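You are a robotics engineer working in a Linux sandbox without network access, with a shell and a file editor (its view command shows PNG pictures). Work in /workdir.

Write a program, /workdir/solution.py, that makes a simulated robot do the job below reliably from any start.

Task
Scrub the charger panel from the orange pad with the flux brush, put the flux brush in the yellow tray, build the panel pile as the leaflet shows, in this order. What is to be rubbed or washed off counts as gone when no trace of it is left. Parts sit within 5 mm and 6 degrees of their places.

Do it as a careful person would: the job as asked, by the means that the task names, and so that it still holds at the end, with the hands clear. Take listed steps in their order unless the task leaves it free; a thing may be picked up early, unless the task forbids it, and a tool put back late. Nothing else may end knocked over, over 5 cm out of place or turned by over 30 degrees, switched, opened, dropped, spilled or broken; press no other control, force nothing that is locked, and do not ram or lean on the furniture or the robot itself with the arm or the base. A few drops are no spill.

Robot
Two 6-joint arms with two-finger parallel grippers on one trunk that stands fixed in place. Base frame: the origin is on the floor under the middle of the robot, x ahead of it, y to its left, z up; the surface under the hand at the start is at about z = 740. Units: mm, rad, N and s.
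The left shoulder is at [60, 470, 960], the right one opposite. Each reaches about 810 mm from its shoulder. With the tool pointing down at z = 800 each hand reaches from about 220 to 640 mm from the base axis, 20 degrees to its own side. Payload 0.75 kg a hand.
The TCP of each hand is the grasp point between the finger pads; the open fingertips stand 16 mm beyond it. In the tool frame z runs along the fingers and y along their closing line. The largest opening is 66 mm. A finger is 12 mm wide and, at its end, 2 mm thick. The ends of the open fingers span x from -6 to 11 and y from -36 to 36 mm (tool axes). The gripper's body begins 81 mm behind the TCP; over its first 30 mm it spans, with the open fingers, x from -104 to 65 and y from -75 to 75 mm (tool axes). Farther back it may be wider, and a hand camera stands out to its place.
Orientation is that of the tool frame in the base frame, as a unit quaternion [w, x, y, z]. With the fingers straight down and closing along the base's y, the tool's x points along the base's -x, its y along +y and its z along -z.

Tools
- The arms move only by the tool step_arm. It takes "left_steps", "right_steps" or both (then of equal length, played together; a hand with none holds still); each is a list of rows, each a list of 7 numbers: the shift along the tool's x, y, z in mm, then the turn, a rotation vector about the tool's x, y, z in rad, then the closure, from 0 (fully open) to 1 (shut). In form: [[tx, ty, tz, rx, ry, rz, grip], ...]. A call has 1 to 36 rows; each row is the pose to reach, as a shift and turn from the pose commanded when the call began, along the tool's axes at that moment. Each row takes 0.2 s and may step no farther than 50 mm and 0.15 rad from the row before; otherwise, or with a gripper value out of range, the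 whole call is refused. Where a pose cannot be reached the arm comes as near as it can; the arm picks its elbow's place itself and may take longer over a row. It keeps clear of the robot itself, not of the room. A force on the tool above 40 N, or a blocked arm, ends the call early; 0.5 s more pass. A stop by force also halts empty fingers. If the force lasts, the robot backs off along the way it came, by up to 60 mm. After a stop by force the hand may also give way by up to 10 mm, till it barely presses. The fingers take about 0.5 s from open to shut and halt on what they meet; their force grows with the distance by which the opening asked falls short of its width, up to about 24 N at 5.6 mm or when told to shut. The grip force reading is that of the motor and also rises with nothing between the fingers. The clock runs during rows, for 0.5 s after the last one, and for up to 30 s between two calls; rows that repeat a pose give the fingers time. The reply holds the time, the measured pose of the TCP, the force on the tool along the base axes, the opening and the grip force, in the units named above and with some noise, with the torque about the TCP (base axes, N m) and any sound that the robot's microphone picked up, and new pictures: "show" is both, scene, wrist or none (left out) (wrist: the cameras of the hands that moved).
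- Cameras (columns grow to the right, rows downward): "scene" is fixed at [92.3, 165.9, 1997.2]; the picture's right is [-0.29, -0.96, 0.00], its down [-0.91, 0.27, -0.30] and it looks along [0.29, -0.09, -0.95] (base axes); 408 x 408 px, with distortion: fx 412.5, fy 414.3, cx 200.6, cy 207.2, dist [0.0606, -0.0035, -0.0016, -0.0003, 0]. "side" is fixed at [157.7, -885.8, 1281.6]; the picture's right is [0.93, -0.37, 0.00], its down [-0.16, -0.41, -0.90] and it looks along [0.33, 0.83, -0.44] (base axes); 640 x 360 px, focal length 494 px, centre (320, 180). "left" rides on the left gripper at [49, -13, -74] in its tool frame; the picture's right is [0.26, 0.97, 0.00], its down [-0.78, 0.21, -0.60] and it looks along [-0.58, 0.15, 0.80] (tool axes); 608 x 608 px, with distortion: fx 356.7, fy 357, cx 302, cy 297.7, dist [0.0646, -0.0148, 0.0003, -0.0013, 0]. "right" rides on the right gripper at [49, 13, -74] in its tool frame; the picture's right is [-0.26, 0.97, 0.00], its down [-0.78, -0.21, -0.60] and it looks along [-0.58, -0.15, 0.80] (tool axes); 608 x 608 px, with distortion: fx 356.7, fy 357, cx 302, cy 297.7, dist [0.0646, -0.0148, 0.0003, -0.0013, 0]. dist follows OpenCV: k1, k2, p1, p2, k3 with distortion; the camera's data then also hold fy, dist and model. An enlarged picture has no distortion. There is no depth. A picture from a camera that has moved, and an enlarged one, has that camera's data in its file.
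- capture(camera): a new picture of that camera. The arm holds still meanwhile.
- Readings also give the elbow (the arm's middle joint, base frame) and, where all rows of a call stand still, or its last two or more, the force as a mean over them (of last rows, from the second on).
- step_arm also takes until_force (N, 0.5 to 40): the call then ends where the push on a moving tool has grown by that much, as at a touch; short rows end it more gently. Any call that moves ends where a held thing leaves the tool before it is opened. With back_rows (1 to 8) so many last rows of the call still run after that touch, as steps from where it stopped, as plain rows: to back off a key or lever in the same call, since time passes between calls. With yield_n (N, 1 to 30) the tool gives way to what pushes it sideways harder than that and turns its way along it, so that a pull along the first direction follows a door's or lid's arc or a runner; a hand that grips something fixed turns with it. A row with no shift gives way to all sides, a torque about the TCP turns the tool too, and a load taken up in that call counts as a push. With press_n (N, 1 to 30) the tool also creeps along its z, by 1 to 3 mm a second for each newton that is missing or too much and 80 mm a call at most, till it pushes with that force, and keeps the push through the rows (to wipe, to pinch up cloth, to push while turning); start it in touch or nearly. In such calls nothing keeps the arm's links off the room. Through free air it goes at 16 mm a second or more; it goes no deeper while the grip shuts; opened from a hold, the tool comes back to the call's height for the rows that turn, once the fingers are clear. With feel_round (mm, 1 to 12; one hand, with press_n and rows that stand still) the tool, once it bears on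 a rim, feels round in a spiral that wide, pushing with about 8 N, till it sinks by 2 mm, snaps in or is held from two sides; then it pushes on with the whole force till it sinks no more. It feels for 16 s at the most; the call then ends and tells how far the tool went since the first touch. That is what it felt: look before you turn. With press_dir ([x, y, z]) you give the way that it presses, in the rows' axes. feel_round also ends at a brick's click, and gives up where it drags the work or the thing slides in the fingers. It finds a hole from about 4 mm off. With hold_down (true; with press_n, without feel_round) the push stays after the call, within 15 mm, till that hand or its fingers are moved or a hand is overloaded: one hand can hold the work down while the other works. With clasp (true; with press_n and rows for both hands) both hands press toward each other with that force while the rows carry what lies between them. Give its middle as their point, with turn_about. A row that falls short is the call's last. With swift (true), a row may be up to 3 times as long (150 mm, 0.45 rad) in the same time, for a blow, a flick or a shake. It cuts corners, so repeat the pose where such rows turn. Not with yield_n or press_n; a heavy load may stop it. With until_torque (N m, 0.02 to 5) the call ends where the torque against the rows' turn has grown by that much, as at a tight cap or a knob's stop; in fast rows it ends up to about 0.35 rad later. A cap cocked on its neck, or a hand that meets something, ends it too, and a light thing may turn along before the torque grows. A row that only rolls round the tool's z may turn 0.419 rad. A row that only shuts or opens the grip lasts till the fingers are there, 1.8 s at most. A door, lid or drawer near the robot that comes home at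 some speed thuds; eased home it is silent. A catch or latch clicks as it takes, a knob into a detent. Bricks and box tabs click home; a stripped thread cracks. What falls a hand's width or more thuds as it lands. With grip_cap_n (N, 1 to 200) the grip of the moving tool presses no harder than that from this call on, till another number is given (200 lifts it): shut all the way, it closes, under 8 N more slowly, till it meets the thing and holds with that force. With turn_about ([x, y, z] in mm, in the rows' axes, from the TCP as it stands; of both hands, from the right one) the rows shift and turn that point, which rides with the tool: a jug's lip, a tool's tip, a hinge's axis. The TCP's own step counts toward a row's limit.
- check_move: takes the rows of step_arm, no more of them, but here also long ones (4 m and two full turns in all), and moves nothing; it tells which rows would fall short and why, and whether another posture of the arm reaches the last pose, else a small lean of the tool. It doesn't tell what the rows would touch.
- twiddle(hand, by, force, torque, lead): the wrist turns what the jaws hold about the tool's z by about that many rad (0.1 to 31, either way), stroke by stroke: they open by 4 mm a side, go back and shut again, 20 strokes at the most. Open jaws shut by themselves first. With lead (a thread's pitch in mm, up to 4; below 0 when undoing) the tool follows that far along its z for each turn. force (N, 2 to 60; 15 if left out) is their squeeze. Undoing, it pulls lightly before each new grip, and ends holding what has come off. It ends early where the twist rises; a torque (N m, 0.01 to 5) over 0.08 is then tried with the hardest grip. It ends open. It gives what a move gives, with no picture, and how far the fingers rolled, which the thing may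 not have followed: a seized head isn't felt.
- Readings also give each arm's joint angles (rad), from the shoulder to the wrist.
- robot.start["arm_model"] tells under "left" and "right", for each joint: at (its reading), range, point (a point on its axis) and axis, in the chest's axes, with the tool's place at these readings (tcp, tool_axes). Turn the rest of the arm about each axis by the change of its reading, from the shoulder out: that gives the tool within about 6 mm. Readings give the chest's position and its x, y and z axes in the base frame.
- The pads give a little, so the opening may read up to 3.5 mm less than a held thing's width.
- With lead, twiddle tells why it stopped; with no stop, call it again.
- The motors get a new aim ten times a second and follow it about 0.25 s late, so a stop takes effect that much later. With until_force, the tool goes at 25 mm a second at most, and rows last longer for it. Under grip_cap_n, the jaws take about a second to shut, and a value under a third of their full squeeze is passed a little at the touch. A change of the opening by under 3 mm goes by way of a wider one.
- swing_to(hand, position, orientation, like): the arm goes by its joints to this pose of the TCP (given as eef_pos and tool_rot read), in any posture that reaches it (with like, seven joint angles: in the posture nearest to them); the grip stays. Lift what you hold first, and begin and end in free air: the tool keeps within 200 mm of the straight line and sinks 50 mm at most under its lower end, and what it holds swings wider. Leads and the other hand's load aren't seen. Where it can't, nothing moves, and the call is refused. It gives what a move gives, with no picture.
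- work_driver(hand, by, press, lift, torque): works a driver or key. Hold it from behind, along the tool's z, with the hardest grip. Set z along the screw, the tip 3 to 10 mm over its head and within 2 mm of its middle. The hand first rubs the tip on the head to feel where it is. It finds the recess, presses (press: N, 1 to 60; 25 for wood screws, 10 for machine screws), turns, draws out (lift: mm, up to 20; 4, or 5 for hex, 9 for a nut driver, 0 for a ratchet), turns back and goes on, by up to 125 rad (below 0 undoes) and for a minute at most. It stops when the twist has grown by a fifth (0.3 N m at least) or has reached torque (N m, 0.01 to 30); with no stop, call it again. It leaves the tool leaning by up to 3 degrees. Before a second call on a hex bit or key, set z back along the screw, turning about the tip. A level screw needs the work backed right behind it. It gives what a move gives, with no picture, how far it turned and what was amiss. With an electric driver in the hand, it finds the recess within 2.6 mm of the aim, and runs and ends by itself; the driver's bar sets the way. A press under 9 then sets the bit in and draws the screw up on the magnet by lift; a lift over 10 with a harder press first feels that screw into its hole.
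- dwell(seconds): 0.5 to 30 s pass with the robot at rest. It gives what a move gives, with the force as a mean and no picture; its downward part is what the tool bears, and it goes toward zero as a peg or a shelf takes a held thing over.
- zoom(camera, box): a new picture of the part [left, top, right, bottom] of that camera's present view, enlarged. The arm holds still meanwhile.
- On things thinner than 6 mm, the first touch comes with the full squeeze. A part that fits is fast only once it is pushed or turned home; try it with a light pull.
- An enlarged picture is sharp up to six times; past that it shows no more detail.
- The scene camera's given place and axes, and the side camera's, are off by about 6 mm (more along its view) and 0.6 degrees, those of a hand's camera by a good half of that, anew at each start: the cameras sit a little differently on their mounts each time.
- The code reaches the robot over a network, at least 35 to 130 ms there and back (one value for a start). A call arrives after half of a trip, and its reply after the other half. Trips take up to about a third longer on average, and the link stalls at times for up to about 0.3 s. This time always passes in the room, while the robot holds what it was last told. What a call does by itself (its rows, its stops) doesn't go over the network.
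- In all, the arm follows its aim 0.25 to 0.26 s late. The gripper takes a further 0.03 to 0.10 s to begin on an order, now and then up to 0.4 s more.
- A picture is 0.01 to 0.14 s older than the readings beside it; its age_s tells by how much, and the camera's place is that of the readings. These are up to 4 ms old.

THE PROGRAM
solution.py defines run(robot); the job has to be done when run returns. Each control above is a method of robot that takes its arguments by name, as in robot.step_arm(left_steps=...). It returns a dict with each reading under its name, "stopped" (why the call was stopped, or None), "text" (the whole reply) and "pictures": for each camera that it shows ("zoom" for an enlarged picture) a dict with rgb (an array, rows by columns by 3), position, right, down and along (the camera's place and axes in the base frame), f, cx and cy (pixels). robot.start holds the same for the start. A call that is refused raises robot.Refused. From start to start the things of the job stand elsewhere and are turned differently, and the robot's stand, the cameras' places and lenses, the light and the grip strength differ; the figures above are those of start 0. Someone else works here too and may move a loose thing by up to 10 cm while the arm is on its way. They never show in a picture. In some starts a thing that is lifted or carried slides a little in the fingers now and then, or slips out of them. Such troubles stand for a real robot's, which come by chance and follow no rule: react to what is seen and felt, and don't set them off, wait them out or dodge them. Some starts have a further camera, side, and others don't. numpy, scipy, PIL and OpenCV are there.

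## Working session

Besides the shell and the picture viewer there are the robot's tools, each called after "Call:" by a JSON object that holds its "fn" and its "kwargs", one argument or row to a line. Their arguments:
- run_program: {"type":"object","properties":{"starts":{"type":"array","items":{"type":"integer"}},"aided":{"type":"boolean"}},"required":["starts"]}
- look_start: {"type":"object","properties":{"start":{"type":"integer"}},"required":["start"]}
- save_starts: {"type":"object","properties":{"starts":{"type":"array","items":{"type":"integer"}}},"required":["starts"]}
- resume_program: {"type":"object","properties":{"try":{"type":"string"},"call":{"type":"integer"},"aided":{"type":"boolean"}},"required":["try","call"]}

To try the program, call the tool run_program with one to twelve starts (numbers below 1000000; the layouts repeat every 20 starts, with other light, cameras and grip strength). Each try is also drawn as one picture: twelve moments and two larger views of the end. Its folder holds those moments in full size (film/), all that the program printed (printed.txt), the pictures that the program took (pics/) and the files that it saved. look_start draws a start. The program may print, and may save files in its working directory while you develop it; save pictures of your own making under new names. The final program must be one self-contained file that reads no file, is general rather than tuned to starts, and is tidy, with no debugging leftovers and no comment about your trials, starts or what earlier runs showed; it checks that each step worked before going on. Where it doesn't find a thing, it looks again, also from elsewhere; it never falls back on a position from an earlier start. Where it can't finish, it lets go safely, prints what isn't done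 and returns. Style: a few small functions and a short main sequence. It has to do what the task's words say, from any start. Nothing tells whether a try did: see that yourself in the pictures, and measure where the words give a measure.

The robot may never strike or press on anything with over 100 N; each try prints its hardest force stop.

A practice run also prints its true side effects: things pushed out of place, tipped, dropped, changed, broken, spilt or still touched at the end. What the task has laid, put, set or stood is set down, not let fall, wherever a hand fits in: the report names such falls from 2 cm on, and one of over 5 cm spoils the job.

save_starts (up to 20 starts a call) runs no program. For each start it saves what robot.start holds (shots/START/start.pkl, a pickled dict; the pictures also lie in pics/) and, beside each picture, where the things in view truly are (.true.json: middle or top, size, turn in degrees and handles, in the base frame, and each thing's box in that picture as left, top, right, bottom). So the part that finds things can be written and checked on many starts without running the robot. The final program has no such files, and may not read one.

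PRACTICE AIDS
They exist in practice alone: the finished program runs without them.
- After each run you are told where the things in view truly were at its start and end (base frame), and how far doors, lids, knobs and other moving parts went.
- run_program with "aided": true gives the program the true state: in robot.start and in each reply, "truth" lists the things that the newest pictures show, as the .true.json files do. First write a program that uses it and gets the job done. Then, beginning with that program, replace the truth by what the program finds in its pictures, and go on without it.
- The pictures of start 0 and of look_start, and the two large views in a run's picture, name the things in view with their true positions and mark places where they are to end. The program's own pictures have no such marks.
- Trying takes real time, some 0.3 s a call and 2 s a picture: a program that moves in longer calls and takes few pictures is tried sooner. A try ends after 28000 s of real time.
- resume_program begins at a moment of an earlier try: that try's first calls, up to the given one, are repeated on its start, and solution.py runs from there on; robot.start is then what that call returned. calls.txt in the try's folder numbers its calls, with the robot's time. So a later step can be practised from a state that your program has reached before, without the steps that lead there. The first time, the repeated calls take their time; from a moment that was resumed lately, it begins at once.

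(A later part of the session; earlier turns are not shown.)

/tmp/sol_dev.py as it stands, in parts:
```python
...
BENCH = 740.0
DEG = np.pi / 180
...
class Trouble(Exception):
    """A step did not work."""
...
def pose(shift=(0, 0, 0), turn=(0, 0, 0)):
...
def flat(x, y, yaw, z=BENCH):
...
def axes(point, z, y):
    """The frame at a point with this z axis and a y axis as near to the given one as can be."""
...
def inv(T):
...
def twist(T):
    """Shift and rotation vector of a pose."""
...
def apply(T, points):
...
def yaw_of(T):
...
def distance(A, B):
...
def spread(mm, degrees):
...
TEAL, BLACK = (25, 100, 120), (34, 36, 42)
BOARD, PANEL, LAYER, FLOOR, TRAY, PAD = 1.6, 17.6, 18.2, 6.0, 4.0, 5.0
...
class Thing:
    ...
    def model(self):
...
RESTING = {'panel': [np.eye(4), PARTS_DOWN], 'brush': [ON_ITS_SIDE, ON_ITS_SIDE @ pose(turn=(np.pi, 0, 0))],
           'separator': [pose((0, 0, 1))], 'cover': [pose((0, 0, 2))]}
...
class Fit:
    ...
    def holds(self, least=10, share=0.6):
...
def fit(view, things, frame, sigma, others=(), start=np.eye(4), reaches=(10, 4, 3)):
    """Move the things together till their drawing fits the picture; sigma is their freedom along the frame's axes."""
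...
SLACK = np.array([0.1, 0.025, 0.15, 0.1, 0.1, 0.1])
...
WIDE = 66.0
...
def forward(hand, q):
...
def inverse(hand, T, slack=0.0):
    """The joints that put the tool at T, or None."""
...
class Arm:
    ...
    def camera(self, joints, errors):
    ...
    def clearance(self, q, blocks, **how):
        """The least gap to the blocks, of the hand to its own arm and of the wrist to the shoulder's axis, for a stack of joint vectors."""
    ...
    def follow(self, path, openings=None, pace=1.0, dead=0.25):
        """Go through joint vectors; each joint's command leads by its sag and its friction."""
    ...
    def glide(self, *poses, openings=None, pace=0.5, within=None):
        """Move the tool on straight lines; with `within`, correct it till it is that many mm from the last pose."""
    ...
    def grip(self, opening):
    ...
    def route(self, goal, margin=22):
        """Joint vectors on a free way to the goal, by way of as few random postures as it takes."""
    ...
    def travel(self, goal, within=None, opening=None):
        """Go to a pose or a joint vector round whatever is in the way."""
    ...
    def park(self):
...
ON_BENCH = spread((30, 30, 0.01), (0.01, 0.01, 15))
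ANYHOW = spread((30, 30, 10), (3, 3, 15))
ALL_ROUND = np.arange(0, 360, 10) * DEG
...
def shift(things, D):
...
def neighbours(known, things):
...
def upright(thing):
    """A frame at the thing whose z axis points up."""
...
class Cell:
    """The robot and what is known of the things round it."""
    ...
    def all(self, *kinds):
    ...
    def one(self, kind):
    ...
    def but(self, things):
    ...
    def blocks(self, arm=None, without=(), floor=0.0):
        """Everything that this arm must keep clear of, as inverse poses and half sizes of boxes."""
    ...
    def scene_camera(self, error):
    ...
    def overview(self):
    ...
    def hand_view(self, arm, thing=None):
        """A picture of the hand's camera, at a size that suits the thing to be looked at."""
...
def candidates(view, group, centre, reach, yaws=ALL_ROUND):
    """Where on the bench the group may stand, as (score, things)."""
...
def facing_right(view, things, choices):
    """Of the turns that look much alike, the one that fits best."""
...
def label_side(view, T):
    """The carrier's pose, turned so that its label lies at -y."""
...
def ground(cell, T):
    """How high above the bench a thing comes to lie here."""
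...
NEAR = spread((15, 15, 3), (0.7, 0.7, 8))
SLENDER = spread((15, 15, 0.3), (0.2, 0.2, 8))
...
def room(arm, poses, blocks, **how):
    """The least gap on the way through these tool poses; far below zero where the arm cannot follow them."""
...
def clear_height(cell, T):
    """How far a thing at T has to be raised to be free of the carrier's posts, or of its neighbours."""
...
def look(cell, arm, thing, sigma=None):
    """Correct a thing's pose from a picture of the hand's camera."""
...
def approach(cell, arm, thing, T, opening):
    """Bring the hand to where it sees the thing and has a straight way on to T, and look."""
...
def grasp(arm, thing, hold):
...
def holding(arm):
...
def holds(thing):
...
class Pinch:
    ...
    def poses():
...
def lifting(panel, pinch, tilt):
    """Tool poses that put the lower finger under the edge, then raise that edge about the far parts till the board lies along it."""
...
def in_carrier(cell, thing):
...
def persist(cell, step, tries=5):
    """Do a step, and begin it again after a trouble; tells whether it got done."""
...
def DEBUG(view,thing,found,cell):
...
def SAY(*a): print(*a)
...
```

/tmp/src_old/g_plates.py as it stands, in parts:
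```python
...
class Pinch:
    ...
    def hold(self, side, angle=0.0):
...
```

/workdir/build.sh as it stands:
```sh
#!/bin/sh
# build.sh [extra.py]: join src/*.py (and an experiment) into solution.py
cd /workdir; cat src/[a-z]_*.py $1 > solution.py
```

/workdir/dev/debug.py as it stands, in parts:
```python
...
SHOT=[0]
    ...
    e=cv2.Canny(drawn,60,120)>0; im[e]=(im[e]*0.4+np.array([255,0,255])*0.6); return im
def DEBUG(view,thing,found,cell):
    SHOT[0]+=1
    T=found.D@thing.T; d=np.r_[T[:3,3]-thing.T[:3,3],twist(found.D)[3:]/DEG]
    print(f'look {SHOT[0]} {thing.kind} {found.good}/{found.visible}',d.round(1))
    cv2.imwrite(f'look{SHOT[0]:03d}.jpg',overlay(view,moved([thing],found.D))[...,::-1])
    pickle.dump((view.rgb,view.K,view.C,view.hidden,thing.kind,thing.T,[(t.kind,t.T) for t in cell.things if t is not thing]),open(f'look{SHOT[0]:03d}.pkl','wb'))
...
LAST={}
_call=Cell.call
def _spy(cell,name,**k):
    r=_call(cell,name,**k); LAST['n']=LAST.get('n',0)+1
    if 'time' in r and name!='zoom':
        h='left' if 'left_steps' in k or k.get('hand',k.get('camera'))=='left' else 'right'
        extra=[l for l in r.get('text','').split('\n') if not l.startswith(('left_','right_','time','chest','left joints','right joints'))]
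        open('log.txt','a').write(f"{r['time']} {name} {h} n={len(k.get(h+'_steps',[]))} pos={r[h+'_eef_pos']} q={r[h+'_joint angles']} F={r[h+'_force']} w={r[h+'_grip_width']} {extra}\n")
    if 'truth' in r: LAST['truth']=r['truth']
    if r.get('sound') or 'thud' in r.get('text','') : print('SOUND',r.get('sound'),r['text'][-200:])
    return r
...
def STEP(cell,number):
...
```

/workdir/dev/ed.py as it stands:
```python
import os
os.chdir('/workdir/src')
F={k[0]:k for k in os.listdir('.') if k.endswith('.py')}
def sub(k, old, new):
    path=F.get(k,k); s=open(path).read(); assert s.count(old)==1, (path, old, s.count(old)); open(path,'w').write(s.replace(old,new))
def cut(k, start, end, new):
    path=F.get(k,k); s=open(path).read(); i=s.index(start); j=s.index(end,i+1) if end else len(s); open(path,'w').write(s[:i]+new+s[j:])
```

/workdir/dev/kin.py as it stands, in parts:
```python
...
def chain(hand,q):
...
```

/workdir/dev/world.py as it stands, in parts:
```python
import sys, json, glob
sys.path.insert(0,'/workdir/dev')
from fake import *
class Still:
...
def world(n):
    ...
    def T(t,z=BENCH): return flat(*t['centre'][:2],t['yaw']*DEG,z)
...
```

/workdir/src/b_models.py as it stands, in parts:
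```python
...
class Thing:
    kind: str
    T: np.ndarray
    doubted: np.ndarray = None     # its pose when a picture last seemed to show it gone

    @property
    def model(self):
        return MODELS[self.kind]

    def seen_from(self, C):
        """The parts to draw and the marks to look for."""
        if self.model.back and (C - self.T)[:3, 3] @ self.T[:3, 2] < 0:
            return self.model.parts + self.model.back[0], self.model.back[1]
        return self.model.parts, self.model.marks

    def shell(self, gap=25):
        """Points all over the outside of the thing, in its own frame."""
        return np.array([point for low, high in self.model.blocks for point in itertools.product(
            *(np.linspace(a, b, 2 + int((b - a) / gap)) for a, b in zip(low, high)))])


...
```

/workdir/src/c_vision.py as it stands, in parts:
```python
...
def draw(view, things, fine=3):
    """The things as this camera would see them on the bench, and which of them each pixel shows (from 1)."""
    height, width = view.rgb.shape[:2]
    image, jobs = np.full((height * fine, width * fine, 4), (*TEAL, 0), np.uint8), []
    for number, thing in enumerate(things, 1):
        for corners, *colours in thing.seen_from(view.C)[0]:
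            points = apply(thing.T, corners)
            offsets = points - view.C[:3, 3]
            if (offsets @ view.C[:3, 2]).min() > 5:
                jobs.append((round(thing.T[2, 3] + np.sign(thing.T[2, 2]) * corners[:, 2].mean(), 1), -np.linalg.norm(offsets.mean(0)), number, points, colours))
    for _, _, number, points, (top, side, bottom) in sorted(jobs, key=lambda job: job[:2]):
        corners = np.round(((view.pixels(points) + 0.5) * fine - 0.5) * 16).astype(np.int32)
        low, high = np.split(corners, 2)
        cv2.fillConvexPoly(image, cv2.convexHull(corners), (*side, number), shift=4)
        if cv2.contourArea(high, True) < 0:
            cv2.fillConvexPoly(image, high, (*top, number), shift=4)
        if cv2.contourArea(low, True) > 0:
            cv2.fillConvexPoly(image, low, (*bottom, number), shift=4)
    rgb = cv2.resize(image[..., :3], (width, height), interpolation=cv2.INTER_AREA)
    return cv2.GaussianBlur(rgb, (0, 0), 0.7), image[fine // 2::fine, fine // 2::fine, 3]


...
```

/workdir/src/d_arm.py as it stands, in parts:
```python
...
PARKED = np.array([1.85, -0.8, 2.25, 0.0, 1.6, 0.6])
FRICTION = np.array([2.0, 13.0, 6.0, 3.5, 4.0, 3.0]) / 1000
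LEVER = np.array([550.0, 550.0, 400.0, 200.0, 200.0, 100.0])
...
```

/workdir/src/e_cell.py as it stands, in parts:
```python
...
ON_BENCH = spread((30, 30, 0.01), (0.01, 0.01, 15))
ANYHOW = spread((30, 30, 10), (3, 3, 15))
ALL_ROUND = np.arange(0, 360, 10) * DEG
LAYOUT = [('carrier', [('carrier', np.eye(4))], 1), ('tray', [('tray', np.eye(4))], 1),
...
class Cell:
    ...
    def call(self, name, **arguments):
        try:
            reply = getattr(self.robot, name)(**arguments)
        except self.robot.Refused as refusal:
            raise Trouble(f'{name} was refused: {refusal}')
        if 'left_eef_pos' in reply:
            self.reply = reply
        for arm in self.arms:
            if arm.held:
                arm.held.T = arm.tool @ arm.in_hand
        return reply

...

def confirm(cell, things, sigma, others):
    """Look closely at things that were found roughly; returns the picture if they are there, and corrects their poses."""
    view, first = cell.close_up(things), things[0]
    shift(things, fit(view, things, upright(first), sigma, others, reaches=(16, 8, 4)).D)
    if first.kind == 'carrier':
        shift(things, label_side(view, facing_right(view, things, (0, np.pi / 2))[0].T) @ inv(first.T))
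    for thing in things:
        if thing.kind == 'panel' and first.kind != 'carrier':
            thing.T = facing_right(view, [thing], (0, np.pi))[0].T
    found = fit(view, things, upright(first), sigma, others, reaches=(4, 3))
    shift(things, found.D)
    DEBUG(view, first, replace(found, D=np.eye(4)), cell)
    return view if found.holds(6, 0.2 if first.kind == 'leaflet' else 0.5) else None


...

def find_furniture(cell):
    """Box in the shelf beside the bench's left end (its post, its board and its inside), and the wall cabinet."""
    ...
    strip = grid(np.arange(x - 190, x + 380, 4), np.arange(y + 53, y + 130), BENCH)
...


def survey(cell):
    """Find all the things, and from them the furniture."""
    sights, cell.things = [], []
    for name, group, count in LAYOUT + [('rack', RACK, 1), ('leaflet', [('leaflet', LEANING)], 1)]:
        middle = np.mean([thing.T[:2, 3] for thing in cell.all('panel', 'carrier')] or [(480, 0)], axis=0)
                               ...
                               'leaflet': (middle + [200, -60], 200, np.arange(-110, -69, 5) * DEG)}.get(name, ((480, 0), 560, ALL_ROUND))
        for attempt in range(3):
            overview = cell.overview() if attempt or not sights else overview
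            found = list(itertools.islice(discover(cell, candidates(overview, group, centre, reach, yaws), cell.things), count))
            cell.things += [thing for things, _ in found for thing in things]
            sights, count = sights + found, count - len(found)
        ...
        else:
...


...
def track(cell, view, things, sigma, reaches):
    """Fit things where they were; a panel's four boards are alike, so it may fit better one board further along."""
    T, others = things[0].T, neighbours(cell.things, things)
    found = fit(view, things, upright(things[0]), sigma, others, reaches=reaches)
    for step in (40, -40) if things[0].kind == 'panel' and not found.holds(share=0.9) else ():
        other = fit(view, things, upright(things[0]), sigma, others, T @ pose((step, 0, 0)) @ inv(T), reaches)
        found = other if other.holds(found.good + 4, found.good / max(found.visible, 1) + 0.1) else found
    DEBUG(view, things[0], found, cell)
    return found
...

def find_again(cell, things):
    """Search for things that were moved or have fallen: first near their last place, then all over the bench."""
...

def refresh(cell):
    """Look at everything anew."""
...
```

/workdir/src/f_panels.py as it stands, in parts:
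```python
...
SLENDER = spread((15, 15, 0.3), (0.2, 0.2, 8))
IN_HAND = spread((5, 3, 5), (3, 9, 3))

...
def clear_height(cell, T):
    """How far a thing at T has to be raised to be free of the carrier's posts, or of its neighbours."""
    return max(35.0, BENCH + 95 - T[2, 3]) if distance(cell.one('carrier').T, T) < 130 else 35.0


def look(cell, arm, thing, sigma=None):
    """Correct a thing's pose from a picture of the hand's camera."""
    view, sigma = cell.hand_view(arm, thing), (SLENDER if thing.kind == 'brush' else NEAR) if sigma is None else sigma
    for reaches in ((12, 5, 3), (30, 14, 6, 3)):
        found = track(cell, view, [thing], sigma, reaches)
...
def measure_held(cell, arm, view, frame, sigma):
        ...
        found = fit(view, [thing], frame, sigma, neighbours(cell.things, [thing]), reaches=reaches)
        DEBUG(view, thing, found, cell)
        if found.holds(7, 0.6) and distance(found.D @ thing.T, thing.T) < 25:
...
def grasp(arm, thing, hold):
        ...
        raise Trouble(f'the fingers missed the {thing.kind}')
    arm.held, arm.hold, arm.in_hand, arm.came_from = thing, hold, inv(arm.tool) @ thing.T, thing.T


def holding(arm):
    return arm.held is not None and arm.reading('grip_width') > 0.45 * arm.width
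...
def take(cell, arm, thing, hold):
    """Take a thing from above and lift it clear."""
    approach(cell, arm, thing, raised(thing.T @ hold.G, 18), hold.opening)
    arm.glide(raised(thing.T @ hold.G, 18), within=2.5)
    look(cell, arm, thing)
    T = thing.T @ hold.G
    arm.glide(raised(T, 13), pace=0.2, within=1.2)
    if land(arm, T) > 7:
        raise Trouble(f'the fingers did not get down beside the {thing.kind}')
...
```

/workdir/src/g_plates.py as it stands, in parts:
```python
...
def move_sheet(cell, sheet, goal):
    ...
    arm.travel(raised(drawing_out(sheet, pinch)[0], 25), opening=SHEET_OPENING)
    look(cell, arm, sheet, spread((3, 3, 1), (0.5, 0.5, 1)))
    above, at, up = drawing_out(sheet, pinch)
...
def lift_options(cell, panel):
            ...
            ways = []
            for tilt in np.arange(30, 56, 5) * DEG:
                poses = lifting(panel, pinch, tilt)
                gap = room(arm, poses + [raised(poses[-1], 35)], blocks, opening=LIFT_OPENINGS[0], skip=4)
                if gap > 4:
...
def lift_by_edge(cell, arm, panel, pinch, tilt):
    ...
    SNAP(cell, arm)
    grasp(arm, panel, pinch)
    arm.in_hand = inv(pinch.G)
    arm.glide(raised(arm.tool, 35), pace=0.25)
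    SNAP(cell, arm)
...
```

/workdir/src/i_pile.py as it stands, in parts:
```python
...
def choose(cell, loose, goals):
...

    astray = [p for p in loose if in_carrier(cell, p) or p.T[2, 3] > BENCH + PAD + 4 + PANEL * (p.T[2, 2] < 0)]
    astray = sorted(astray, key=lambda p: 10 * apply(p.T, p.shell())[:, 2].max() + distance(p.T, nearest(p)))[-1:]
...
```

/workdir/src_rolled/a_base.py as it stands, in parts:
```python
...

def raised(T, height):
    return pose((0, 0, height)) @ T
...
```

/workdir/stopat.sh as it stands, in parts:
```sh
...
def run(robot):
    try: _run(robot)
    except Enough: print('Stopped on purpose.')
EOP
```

```bash
cd /workdir; cp -r src /tmp/src_043; mkdir -p keep; cp -r src keep/src_043; cd dev; cat > /tmp/e1.py <<'EOF'
import sys; sys.path.insert(0,'/workdir/dev')
from ed import *
sub('b',"""    doubted: np.ndarray = None     # its pose when a picture last seemed to show it gone
""","""    doubted: np.ndarray = None     # its pose when a picture last seemed to show it gone
    fallen: bool = False           # it lies on other things or leans on them
""")
sub('b',"""    def shell(self, gap=25):""","""    def off_its_face(self, way):
        \"\"\"Its pose moved so far along the normal that points up.\"\"\"
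        return self.T @ pose((0, 0, way * np.sign(self.T[2, 2])))

    def shell(self, gap=25):""")
sub('a',"""def raised(T, height):""","""def slope(T):
    return np.hypot(*T[2, :2])


def raised(T, height):""")
sub('c',"""round(thing.T[2, 3] + np.sign(thing.T[2, 2]) * corners[:, 2].mean(), 1), -np.linalg.norm(offsets.mean(0)), number, points, colours))""",
"""height + np.sign(thing.T[2, 2]) * round(corners[:, 2].mean(), 1), -np.linalg.norm(offsets.mean(0)), number, points, colours))""")
sub('c',"""    height, width = view.rgb.shape[:2]
    image, jobs = np.full((height * fine, width * fine, 4), (*TEAL, 0), np.uint8), []
    for number, thing in enumerate(things, 1):
""","""    rows, columns = view.rgb.shape[:2]
    image, jobs = np.full((rows * fine, columns * fine, 4), (*TEAL, 0), np.uint8), []
    for number, thing in enumerate(things, 1):
        height = round(thing.T[2, 3] + 100 * thing.fallen, 1)
""")
sub('c',"cv2.resize(image[..., :3], (width, height), interpolation","cv2.resize(image[..., :3], (columns, rows), interpolation")
sub('e',"""ANYHOW = spread((30, 30, 10), (3, 3, 15))
""","""ANYHOW = spread((30, 30, 15), (20, 20, 15))
LEANS = np.array([(0, 0, 0), (1, 0, 0), (-1, 0, 0), (0, 0.7, 0), (0, -0.7, 0)])
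""")
cut('e',"def confirm(cell","def find_furniture",'''def lies_free(thing, others):
    """Whether the thing, as it is taken to lie, cuts into none of the others."""
    points = apply(thing.T, thing.shell(10))
    return not any(np.any(np.all(np.abs(apply(inv(other.T), points) - np.add(low, high) / 2) < np.subtract(high, low) / 2 - 1, axis=1))
                   for other in others for low, high in other.model.blocks)


def sight_line(C, thing):
    """A frame at the thing whose z axis is this camera's line of sight."""
    return axes(thing.T[:3, 3], thing.T[:3, 3] - C[:3, 3], (0, 1, 0))


def fit_fallen(view, thing, others):
    """Fit a thing that may lean on something: from several guesses round its pose, and again round the best of them."""
    thing.fallen, thing.T = True, pose(-8 * sight_line(view.C, thing)[:3, 2]) @ thing.T
    for angle in (35 * DEG, 15 * DEG):
        guesses = [replace(thing, T=thing.T @ pose(turn=lean * angle) @ pose(turn=(0, 0, turn)))
                   for lean in LEANS for turn in (0, np.pi)[:1 + (thing.kind == 'panel')]]
        fits = [(fit(view, [guess], sight_line(view.C, guess), ANYHOW, others, reaches=(16, 8, 4)), guess) for guess in guesses]
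        found, guess = max(fits, key=lambda item: item[0].good)
        thing.T = found.D @ guess.T
        if not found.holds(share=0.3):
            break
    return found


def confirm(view, things, others):
    """Tell whether things that were found roughly are there, and correct their poses."""
    first = things[0]
    shift(things, fit(view, things, upright(first), ON_BENCH, others, reaches=(16, 8, 4)).D)
    if first.kind == 'carrier':
        shift(things, label_side(view, facing_right(view, things, (0, np.pi / 2))[0].T) @ inv(first.T))
    for thing in things:
        if thing.kind == 'panel' and first.kind != 'carrier':
            thing.T = facing_right(view, [thing], (0, np.pi))[0].T
    found = fit(view, things, upright(first), ON_BENCH, others, reaches=(4, 3))
    shift(things, found.D)
    DEBUG(view, first, replace(found, D=np.eye(4)))
    if first.kind in RESTING and not (found.holds(6, 0.5) and slope(first.T) < 0.1 and lies_free(first, others)):
        found = fit_fallen(view, first, others)
        DEBUG(view, first, replace(found, D=np.eye(4)))
        SAY('fallen', found.holds(), twist(first.T)[:3], np.arccos(first.T[2, 2]) / DEG, apply(first.T, first.shell())[:, 2].min())
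        return found.holds()
    return found.holds(6, 0.2 if first.kind == 'leaflet' else 0.5)


def discover(guesses, known, picture, patience=4):
    """Look closely at the best guesses that are none of the known things; yields those that hold, with their pictures."""
    tried = []
    for _, things in sorted(guesses, key=lambda guess: -guess[0]):
        first = things[0]
        if first.T[0, 3] < 180 or any(other.kind == first.kind and np.linalg.norm((first.T - other.T)[:2, 3]) < 50 for other in known + tried):
            continue
        tried += [replace(first), first]
        view = picture(things)
        if confirm(view, things, neighbours(known, things)):
            yield things, view
        elif not (patience := patience - 1):
            return


def lookouts(cell):
    """Pictures of the whole bench: two from the scene camera, then one from each raised hand."""
    for _ in range(2):
        yield cell.overview()
    for arm in cell.arms:
        arm.travel(LOOKOUT)
        view = cell.hand_view(arm)
        arm.park()
        yield view


''')
EOF
python /tmp/e1.py; cat > t27.py <<'EOF'
import sys; sys.path.insert(0,'/workdir/dev')
from world import *
c=world(0)
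for arm in c.arms:
  for q in ([0.55,-0.45,1.75,0,1.9,0],[0.55,-0.3,1.3,0,2.0,0],[0.55,-0.3,1.3,0,1.6,0],[0.6,-0.3,1.2,0,1.65,0.25],[0.6,-0.1,0.9,0,1.7,0.25],[0.7,0.0,0.8,0,1.75,0.25],[0.7,0.1,0.7,0,1.75,0.25]):
    q=np.array(q); C=arm.camera(q,arm.errors); hit=C[:3,3]+C[:3,2]*(740-C[2,3])/C[2,2]
    print(arm.hand,q,'tool',forward(arm.hand,q)[:3,3].round(),'cam',C[:3,3].round(),C[:3,2].round(2),'hit',hit.round(),min(arm.clearance(q,world(n).blocks(None))[0] for n in (0,1,11)).round())
EOF
python t27.py
```

```text
bench end 517.0243669192362 95.0
bench end 517.0243669192362 95.0
bench end 508.60768987951167 78.0
bench end 409.09743798960704 74.0
left [ 0.55 -0.45  1.75  0.    1.9   0.  ] tool [ 231.  365. 1137.] cam [ 187.  378. 1214.] [ 0.53 -0.15 -0.84] hit [488. 294. 740.] 59.0
bench end 517.0243669192362 95.0
bench end 508.60768987951167 78.0
bench end 409.09743798960704 74.0
left [ 0.55 -0.3   1.3   0.    2.    0.  ] tool [ 272.  340. 1229.] cam [ 216.  360. 1295.] [ 0.66 -0.23 -0.71] hit [732. 182. 740.] 49.0
bench end 517.0243669192362 95.0
bench end 508.60768987951167 78.0
bench end 409.09743798960704 74.0
left [ 0.55 -0.3   1.3   0.    1.6   0.  ] tool [ 336.  301. 1255.] cam [ 262.  332. 1294.] [ 0.85 -0.35 -0.39] hit [1472. -158.  740.] 87.0
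bench end 517.0243669192362 95.0
bench end 508.60768987951167 78.0
bench end 409.09743798960704 74.0
left [ 0.6  -0.3   1.2   0.    1.65  0.25] tool [ 320.  292. 1285.] cam [ 242.  316. 1322.] [ 0.89 -0.26 -0.38] hit [1622.  -84.  740.] 85.0
bench end 517.0243669192362 95.0
bench end 508.60768987951167 78.0
bench end 409.09743798960704 74.0
left [ 0.6  -0.1   0.9   0.    1.7   0.25] tool [ 360.  264. 1313.] cam [ 282.  289. 1347.] [ 0.9  -0.27 -0.33] hit [1940. -202.  740.] 80.0
bench end 517.0243669192362 95.0
bench end 508.60768987951167 78.0
bench end 409.09743798960704 74.0
left [0.7  0.   0.8  0.   1.75 0.25] tool [ 355.  221. 1303.] cam [ 281.  253. 1340.] [ 0.86 -0.35 -0.38] hit [1655. -300.  740.] 76.0
bench end 517.0243669192362 95.0
bench end 508.60768987951167 78.0
bench end 409.09743798960704 74.0
left [0.7  0.1  0.7  0.   1.75 0.25] tool [ 378.  202. 1296.] cam [ 303.  234. 1333.] [ 0.86 -0.35 -0.38] hit [1661. -312.  740.] 76.0
bench end 517.0243669192362 95.0
bench end 508.60768987951167 78.0
bench end 409.09743798960704 74.0
right [ 0.55 -0.45  1.75  0.    1.9   0.  ] tool [ 231. -365. 1137.] cam [ 187. -377. 1214.] [ 0.53  0.15 -0.84] hit [ 487. -295.  740.] 59.0
bench end 517.0243669192362 95.0
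bench end 508.60768987951167 78.0
bench end 409.09743798960704 74.0
right [ 0.55 -0.3   1.3   0.    2.    0.  ] tool [ 272. -340. 1229.] cam [ 216. -359. 1295.] [ 0.66  0.23 -0.71] hit [ 731. -183.  740.] 49.0
bench end 517.0243669192362 95.0
bench end 508.60768987951167 78.0
bench end 409.09743798960704 74.0
right [ 0.55 -0.3   1.3   0.    1.6   0.  ] tool [ 336. -301. 1255.] cam [ 262. -331. 1294.] [ 0.85  0.34 -0.39] hit [1467.  155.  740.] 87.0
bench end 517.0243669192362 95.0
bench end 508.60768987951167 78.0
bench end 409.09743798960704 74.0
right [ 0.6  -0.3   1.2   0.    1.65  0.25] tool [ 320. -292. 1285.] cam [ 242. -316. 1322.] [ 0.89  0.26 -0.38] hit [1616.   81.  740.] 85.0
bench end 517.0243669192362 95.0
bench end 508.60768987951167 78.0
bench end 409.09743798960704 74.0
right [ 0.6  -0.1   0.9   0.    1.7   0.25] tool [ 360. -264. 1313.] cam [ 282. -289. 1347.] [ 0.9   0.27 -0.33] hit [1931.  198.  740.] 80.0
bench end 517.0243669192362 95.0
bench end 508.60768987951167 78.0
bench end 409.09743798960704 74.0
right [0.7  0.   0.8  0.   1.75 0.25] tool [ 355. -221. 1303.] cam [ 281. -253. 1341.] [ 0.86  0.34 -0.38] hit [1649.  296.  740.] 76.0
bench end 517.0243669192362 95.0
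bench end 508.60768987951167 78.0
bench end 409.09743798960704 74.0
right [0.7  0.1  0.7  0.   1.75 0.25] tool [ 378. -202. 1296.] cam [ 303. -233. 1333.] [ 0.86  0.34 -0.38] hit [1655.  309.  740.] 76.0
```

```bash
cd /workdir/dev; cat > /tmp/e2.py <<'EOF'
import sys; sys.path.insert(0,'/workdir/dev')
from ed import *
sub('d',"""FRICTION = np""","""LOOKOUT = np.array([0.75, -0.4, 1.75, 0.0, 1.9, 0.25])
FRICTION = np""")
sub('e',"""two from the scene camera, then one from each raised hand.\"\"\"
    for _ in range(2):""","""three from the scene camera, then one from each raised hand.\"\"\"
    for _ in range(3):""")
sub('e',"""    sights, cell.things = [], []
""","""    sights, cell.things, first_view = [], [], cell.overview()
""")
sub('e',"""        for attempt in range(3):
            overview = cell.overview() if attempt or not sights else overview
            found = list(itertools.islice(discover(cell, candidates(overview, group, centre, reach, yaws), cell.things), count))
""","""        for view in itertools.chain([first_view], lookouts(cell)):
            found = list(itertools.islice(discover(candidates(view, group, centre, reach, yaws), cell.things, cell.close_up), count))
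""")
sub('e',"""    T, others = things[0].T, neighbours(cell.things, things)
    found = fit(view, things, upright(things[0]), sigma, others, reaches=reaches)
""","""    T, others = things[0].T, neighbours(cell.things, things)
    frame = sight_line(cell.scene_camera(cell.scene_error), things[0]) if things[0].fallen else upright(things[0])
    found = fit(view, things, frame, sigma, others, reaches=reaches)
""")
sub('e',"other = fit(view, things, upright(things[0]), sigma, others, T @","other = fit(view, things, frame, sigma, others, T @")
sub('e',"DEBUG(view, things[0], found, cell)","DEBUG(view, things[0], found)")
sub('f',"DEBUG(view, thing, found, cell)","DEBUG(view, thing, found)")
cut('e',"def find_again","def refresh",'''def loose_candidates(cell, view, thing, where, leaning):
    """Where a loose thing may lie, on the bench or on a level support; or where it may lean."""
    ways = RESTING[thing.kind]
    if leaning:
        ways = [way @ pose(turn=lean * 55 * DEG) for way in ways for lean in LEANS[1:]]
        return [guess for way in ways for guess in candidates(view, [(thing.kind, raised(way, -apply(way, thing.shell())[:, 2].min()))], *where)]
    return [guess for way in ways for height in {0, PAD, ground(cell, cell.one('carrier').T)}
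            for guess in candidates(view, [(thing.kind, raised(way, height))], *where) if ground(cell, guess[1][0].T) == height]


def find_again(cell, things):
    """Search for things that were moved or have fallen: near their last place, all over the bench, leaning, and from the hands."""
    first, yaw = things[0], yaw_of(things[0].T)
    known, foot = cell.but(things + cell.pile[:len(cell.pile) // 3 * 3]), inv(flat(*first.T[:2, 3], yaw))
    for attempt, view in enumerate(lookouts(cell)):
        where = ((480, 0), 560, ALL_ROUND) if attempt else (first.T[:2, 3], 130, yaw + np.arange(-30, 31, 5) * DEG)
        guesses = (loose_candidates(cell, view, first, where, attempt == 2) if first.kind in RESTING else
                   candidates(view, [(thing.kind, foot @ thing.T) for thing in things], *where))
        for found, _ in discover(guesses, known, cell.close_up if attempt < 3 else lambda _: view):
            first.fallen = found[0].fallen
            return shift(things, found[0].T @ inv(first.T))
    print(f'The {first.kind} was not found again.')


''')
sub('f',"""IN_HAND = spread""","""ASKEW = spread((3, 3, 15), (6, 6, 4))
IN_HAND = spread""")
sub('f',"""    return max(35.0, BENCH + 95 - T[2, 3]) if distance(cell.one('carrier').T, T) < 130 else 35.0
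""","""    near = distance(cell.one('carrier').T, T) < 130 + 200 * slope(T)
    return max(35.0, near * (BENCH + 95 - T[2, 3])) + 50 * slope(T)
""")
sub('f',"""    view, sigma = cell.hand_view(arm, thing), (SLENDER if thing.kind == 'brush' else NEAR) if sigma is None else sigma
""","""    view = cell.hand_view(arm, thing)
    sigma = ASKEW if thing.fallen else {'brush': SLENDER, 'panel': NEAR}.get(thing.kind, IN_RACK)
""")
sub('f',"def look(cell, arm, thing, sigma=None):","def look(cell, arm, thing):")
sub('f',"""ASKEW = spread""","""IN_RACK = spread((3, 3, 1), (0.5, 0.5, 1))
ASKEW = spread""")
sub('g',"look(cell, arm, sheet, spread((3, 3, 1), (0.5, 0.5, 1)))","look(cell, arm, sheet)")
sub('f',"""inv(arm.tool) @ thing.T, thing.T

""","""inv(arm.tool) @ thing.T, thing.T
    thing.fallen = False

""")
sub('f',"""    approach(cell, arm, thing, raised(thing.T @ hold.G, 18), hold.opening)
    arm.glide(raised(thing.T @ hold.G, 18), within=2.5)
    look(cell, arm, thing)
    T = thing.T @ hold.G
    arm.glide(raised(T, 13), pace=0.2, within=1.2)
""","""    approach(cell, arm, thing, thing.off_its_face(18) @ hold.G, hold.opening)
    arm.glide(thing.off_its_face(18) @ hold.G, within=2.5)
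    look(cell, arm, thing)
    T = thing.T @ hold.G
    arm.glide(thing.off_its_face(13) @ hold.G, pace=0.2, within=1.2)
""")
sub('g',"for tilt in np.arange(30, 56, 5) * DEG:","for tilt in np.arange(0 if panel.fallen else 30, 56, 5) * DEG:")
sub('g',"""    poses = lifting(panel, pinch, tilt)
                gap = room(arm, poses + [raised(poses[-1], 35)]""","""    poses = lifting(panel, pinch, tilt)
                gap = room(arm, poses + [raised(poses[-1], clear_height(cell, panel.T))]""")
sub('g',"""    grasp(arm, panel, pinch)
    arm.in_hand = inv(pinch.G)
    arm.glide(raised(arm.tool, 35), pace=0.25)""","""    grasp(arm, panel, pinch)
    arm.in_hand = inv(pinch.G)
    arm.glide(raised(arm.tool, clear_height(cell, arm.came_from)), pace=0.25)""")
sub('i',"if in_carrier(cell, p) or p.T[2, 3] > BENCH + PAD + 4 + PANEL * (p.T[2, 2] < 0)]","if in_carrier(cell, p) or p.fallen]")
sub('/workdir/dev/debug.py',"def DEBUG(view,thing,found,cell):\n","def DEBUG(view,thing,found):\n    cell=LAST['cell']\n")
sub('/workdir/dev/debug.py',"r=_call(cell,name,**k); LAST","LAST['cell']=cell; r=_call(cell,name,**k); LAST")
EOF
python /tmp/e2.py; cat t10.py; cat t3.py | head -30; grep -n "survey" t*.py
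```

```text
from world import *
import time
def dry(n):
    c=world(n); t0=time.time(); out=[]
    S.SAY=lambda *a: None
    def fake_move(cell,thing,arm,hold,T):
        inside=distance(T,c.one('carrier').T)<130
        out.append(f"{arm.hand[0].upper()}{hold.cost:.0f}"+(f"h{hiding_costs(c,thing,T)[c.arms.index(arm),[h is hold for h in holds(thing)].index(True)]}" if inside else f'hop({T[0,3]:.0f},{T[1,3]:.0f},{yaw_of(T)/DEG:.0f})')); thing.T=T
    def fake_turn(cell,pn,arm,pinch,lift,T,tilt,steep):
        pn.T=T; out.append(f"FLIP{arm.hand[0].upper()}({pinch.point[0]:.0f},{pinch.point[1]:.0f})->({T[0,3]:.0f},{T[1,3]:.0f},{yaw_of(T)/DEG:.0f})")
    def fake_sheet(cell,s,goal):
        arm,pinch,T,tilt,steep=plan_sheet(c,s,goal); out.append(f"<{arm.hand[0]} x{pinch.point[0]} a{pinch.angle/DEG:.0f} {tilt/DEG:.0f},{steep/DEG:.0f}>"); s.T=goal
    S.move=fake_move; S.turn_over=fake_turn; S.move_sheet=fake_sheet; S.look_into_carrier=lambda c:None
    c.one('brush').T=tray_places(c,True)[0]
    try:
        for _ in range(3): add_panels(c); add_sheet(c)
    except Trouble as e: out.append(str(e).upper())
    print(n,' '.join(out),f'{time.time()-t0:.0f}s',flush=True)
for n in sys.argv[1:]: dry(int(n))
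exec(open('dev/t2.py').read().split("for h in ('right'")[0])
log=pickle.load(open('runs/006_start0/log.pkl','rb'))
for h in ('right','left'):
    rows=[];prev=None
    for i,(n,k,r) in enumerate(log):
        if n=='swing_to' and k['hand']==h:
            qc=np.delete(k['like'],2); T=kin.read_pose(r,h); q=min(kin.ik(h,T),key=lambda a:np.abs(a-qc).sum())
            if prev is not None: rows.append((q-qc,torques(h,q),np.sign(qc-prev),np.linalg.norm(T[:3,3]-k['position']),np.abs(qc-prev)))
            prev=qc
    e,tau,sg,d,mv=[np.array(c) for c in zip(*rows)]
    print(h,d)
    for j in range(6):
        A=np.c_[np.ones(len(e)),tau[:,j],sg[:,j]]; c=np.linalg.lstsq(A,e[:,j]*1000,rcond=None)[0]; print(j,'mrad: const,per Nm,dir',c,'res',(e[:,j]*1000-A@c).std().round(2),'tau',tau[:,j].min().round(2),tau[:,j].max().round(2))
print([k for k in log[14][2]])
print([k for k in log[13][2]],log[13][2]['text'][:200])
t13.py:5:    survey(c); print(n,r.n,round(time.time()-t0)); truth_errors(c,r.start['truth'])
```

```bash
cd /workdir; cat > dev/drops.py <<'EOF'
import random
_travel,_find_again=Arm.travel,find_again
DROPS=[0]
class Enough(Exception): pass
def travel(arm,goal,within=None,opening=None):
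    if arm.held and arm.held.kind in KINDS and holding(arm) and ARMED[0] and random.random()<CHANCE:
        if DROPS[0]>=MOST: raise Enough()
        path=arm.route(goal if goal.ndim==1 else inverse(arm.hand,goal,SLACK))
        arm.follow(path[:max(1,int(len(path)*random.uniform(*SPAN)))]); where=arm.held.T[:3,3].round()
        arm.grip(min(WIDE,arm.width+14)); arm.grip(0); DROPS[0]+=1
        print('DROP',DROPS[0],arm.held.kind,where,'t',arm.cell.reply['time'])
        raise Trouble('dropped on purpose')
    return _travel(arm,goal,within,opening)
Arm.travel=travel
ARMED=[True]
_put_down=put_down
def put_down(cell,arm):
    ARMED[0]=False
    try: _put_down(cell,arm)
    finally: ARMED[0]=True
def find_again(cell,things):
    _find_again(cell,things); t=things[0]
    ts=[u for u in LAST.get('truth',[]) if 'centre' in u and t.kind in u['name']]
    mid=apply(t.T,np.mean([t.shell().min(0),t.shell().max(0)],0))
    u=min(ts,key=lambda u:np.linalg.norm(u['centre']-mid),default=None)
    print('FOUND',t.kind,'fallen' if t.fallen else 'flat',mid.round(1),round(np.arccos(t.T[2,2])/DEG),'true',u and (u['centre'],u['tilt']),'look',SHOT[0])
def drill(robot,steps):
    cell=Cell(robot); random.seed(int(robot.start['left_eef_pos'][0]*10))
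    try:
        for number,step in enumerate(steps):
            STEP(cell,number)
            for _ in range(MOST+1):
                before=DROPS[0]
                if persist(cell,step,4): break
                if DROPS[0]==before: return print('Not done: STUCK')
    except Enough: print('Stopped on purpose.')
EOF
cat > /tmp/x.py <<'EOF'
KINDS,CHANCE,MOST,SPAN=('panel',),0.7,7,(0.3,0.95)
def run(robot): drill(robot,[prepare]+[add_panels,add_sheet]*3)
EOF
cat dev/debug.py dev/drops.py /tmp/x.py > /tmp/y.py; ./build.sh /tmp/y.py; cat dev/t13.py; ls data; cd dev; (time python t10.py 0 5) 2>&1 | tail
```

```text
from fake import *
import time
for n in range(4):
    r=Fake(n); c=Cell(r); S.DEBUG=lambda *a:None; t0=time.time()
    survey(c); print(n,r.n,round(time.time()-t0)); truth_errors(c,r.start['truth'])
    if n==0:
        t0=time.time(); refresh(c); print('refresh',time.time()-t0); truth_errors(c,r.start['truth'])
        for kind,d in (('panel',(60,-50,0)),('brush',(-40,70,0)),('carrier',(50,50,0)),('tray',(0,60,0)),('holder',(70,0,0))):
            things=[g for g in open_groups(c) if g[0].kind==kind][-1]; shift(things,pose(d)); t0=time.time(); k=r.n; refresh(c); print('refresh',kind,time.time()-t0,r.n-k); truth_errors(c,r.start['truth'])
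m0.pkl
m1.pkl
m2.pkl
m3.pkl
bench end 517.0243669192362 95.0
0 L18h0 L10h0 <l x0 a0 20,34> L18h0 R14h0 <l x0 a0 15,22> R2hop(420,-150,180) L18hop(390,240,-90) L14h0 FLIPL(-8,-43)->(389,37,-87) L7h0 <l x0 a0 10,22> 86s
5 L6h0 L3h0 <l x0 a0 20,28> L6h0 R18h0 <l x0 a0 15,22> R30h0 FLIPL(80,-32)->(290,104,77) L3h0 <l x0 a-20 10,22> 13s

real	1m39.109s
user	1m38.359s
sys	0m0.063s
```

```bash
cd /workdir/dev; time python t13.py 2>&1 | cut -c1-260 | tail -40
```

```text
bench end 518.2308775730864 97.99999999999994
0 13 16
carr [-8.4 -2.6] 0.4; tray [-7.1 -3.6] -179.8; pad [-7.6 -2.7] -178.8; pane [-8.  -2.7] -0.4; pane [-7.7 -2.5] 0.4; pane [-7.9 -2.4] 0.0; pane [-7.7 -2.4] 0.6; pane [-7.3 -3.3] 0.4; pane [-6.9 -3.7] 0.5; brus [-8.5 -4.3] -0.1; sepa [-8.3 -1.9] -0.1; sepa [-7.8
refresh 4.276022434234619
carr [-8.4 -2.6] 0.4; tray [-7.2 -3.8] -179.7; pad [-7.3 -2.6] -179.9; pane [-8.1 -2.7] 0.0; pane [-7.7 -2.5] 0.4; pane [-7.9 -2.4] 0.0; pane [-7.7 -2.4] 0.6; pane [-7.3 -3.3] 0.4; pane [-6.9 -3.7] 0.5; brus [-8.5 -4.3] -0.2; sepa [-8.2 -1.8] -0.1; sepa [-7.8 
refresh panel 6.740858316421509 13
carr [-8.4 -2.6] 0.4; tray [-7.2 -3.8] -179.7; pad [-7.2 -2.6] -180.0; pane [-8.2 -2.7] 0.0; pane [-7.7 -2.5] 0.4; pane [-7.9 -2.4] 0.0; pane [-7.7 -2.4] 0.6; pane [-7.3 -3.3] 0.4; pane [-6.9 -3.7] 0.5; brus [-8.5 -4.3] -0.2; sepa [-8.2 -1.8] -0.1; sepa [-7.8 
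refresh brush 5.578469514846802 13
carr [-8.4 -2.6] 0.4; tray [-7.1 -3.7] -179.9; pad [-7.2 -2.6] -180.0; pane [-8.2 -2.7] 0.0; pane [-7.7 -2.5] 0.4; pane [-7.9 -2.4] 0.0; pane [-7.6 -2.4] 0.6; pane [-7.3 -3.3] 0.4; pane [-6.9 -3.7] 0.5; brus [-8.5 -4.3] -0.2; sepa [-8.2 -1.8] -0.1; sepa [-7.7 
refresh carrier 5.421240568161011 13
carr [-8.4 -2.6] 0.4; tray [-7.2 -3.8] -179.7; pad [-7.2 -2.6] -180.0; pane [-8.2 -2.7] 0.0; pane [-7.7 -2.5] 0.4; pane [-7.9 -2.4] 0.0; pane [-7.7 -2.4] 0.6; pane [-7.3 -3.3] 0.4; pane [-6.9 -3.7] 0.5; brus [-8.5 -4.3] -0.2; sepa [-8.1 -1.7] -0.1; sepa [-7.6 
refresh tray 4.954399347305298 13
carr [-8.4 -2.6] 0.4; tray [-7.2 -3.8] -179.7; pad [-7.2 -2.6] -180.0; pane [-8.2 -2.7] 0.0; pane [-7.7 -2.5] 0.4; pane [-7.9 -2.4] 0.0; pane [-7.6 -2.4] 0.6; pane [-7.3 -3.3] 0.5; pane [-6.9 -3.7] 0.5; brus [-8.5 -4.3] -0.2; sepa [-8.1 -1.7] -0.1; sepa [-7.6 
refresh holder 5.279459476470947 13
carr [-8.4 -2.6] 0.4; tray [-7.1 -3.7] -179.9; pad [-7.2 -2.6] -180.0; pane [-8.2 -2.7] 0.0; pane [-7.7 -2.5] 0.4; pane [-7.9 -2.4] 0.0; pane [-7.6 -2.4] 0.6; pane [-7.3 -3.3] 0.4; pane [-6.9 -3.7] 0.5; brus [-8.5 -4.3] -0.2; sepa [-8.  -1.6] -0.1; sepa [-7.5 
bench end 508.4183393873819 89.0
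1 13 14
carr [ 4.3 -7.9] -0.4; tray [ 6.  -7.2] 179.5; pad [ 5.9 -7.6] -178.8; pane [ 5.6 -7.6] -0.4; pane [ 5.7 -9.6] -0.0; pane [ 5.7 -7.5] -0.1; pane [ 5.4 -9.6] -0.3; pane [  6.4 -10. ] -0.4; pane [ 5.  -7.7] 0.5; brus [ 5.4 -7.3] -0.1; sepa [  5.8 -11.1] 0.4; sep
bench end 567.9888802599114 77.0
2 13 14
carr [-19.9   2.5] 0.7; pad [-18.3   0.4] -178.1; pane [-18.5   0.4] 0.4; pane [-20.2   0.3] 0.8; pane [-21.5   2.2] 0.2; pane [-16.3   1.7] 1.0; pane [-21.3   1.1] 0.4; pane [-16.8   3.6] 0.3; brus [-16.4   0.2] -0.2; hold [-23.2   1. ] 0.5; sepa [-22.1   1.1
bench end 421.8606419960302 95.0
3 13 14
carr [15.7  3.8] -0.3; pad [16.1  3.4] -179.2; pane [15.6  3.3] -0.6; pane [15.3  3.3] -0.0; pane [15.8  3.1] -0.2; pane [16.1  4.3] 0.5; pane [16.4  1.8] 0.4; pane [15.5  4.3] -0.3; brus [16.6  4. ] 0.0; hold [13.8  0.9] -0.0; sepa [14.7  0.8] -0.0; sepa [13.
real	1m30.839s
user	1m36.721s
sys	0m2.916s
```

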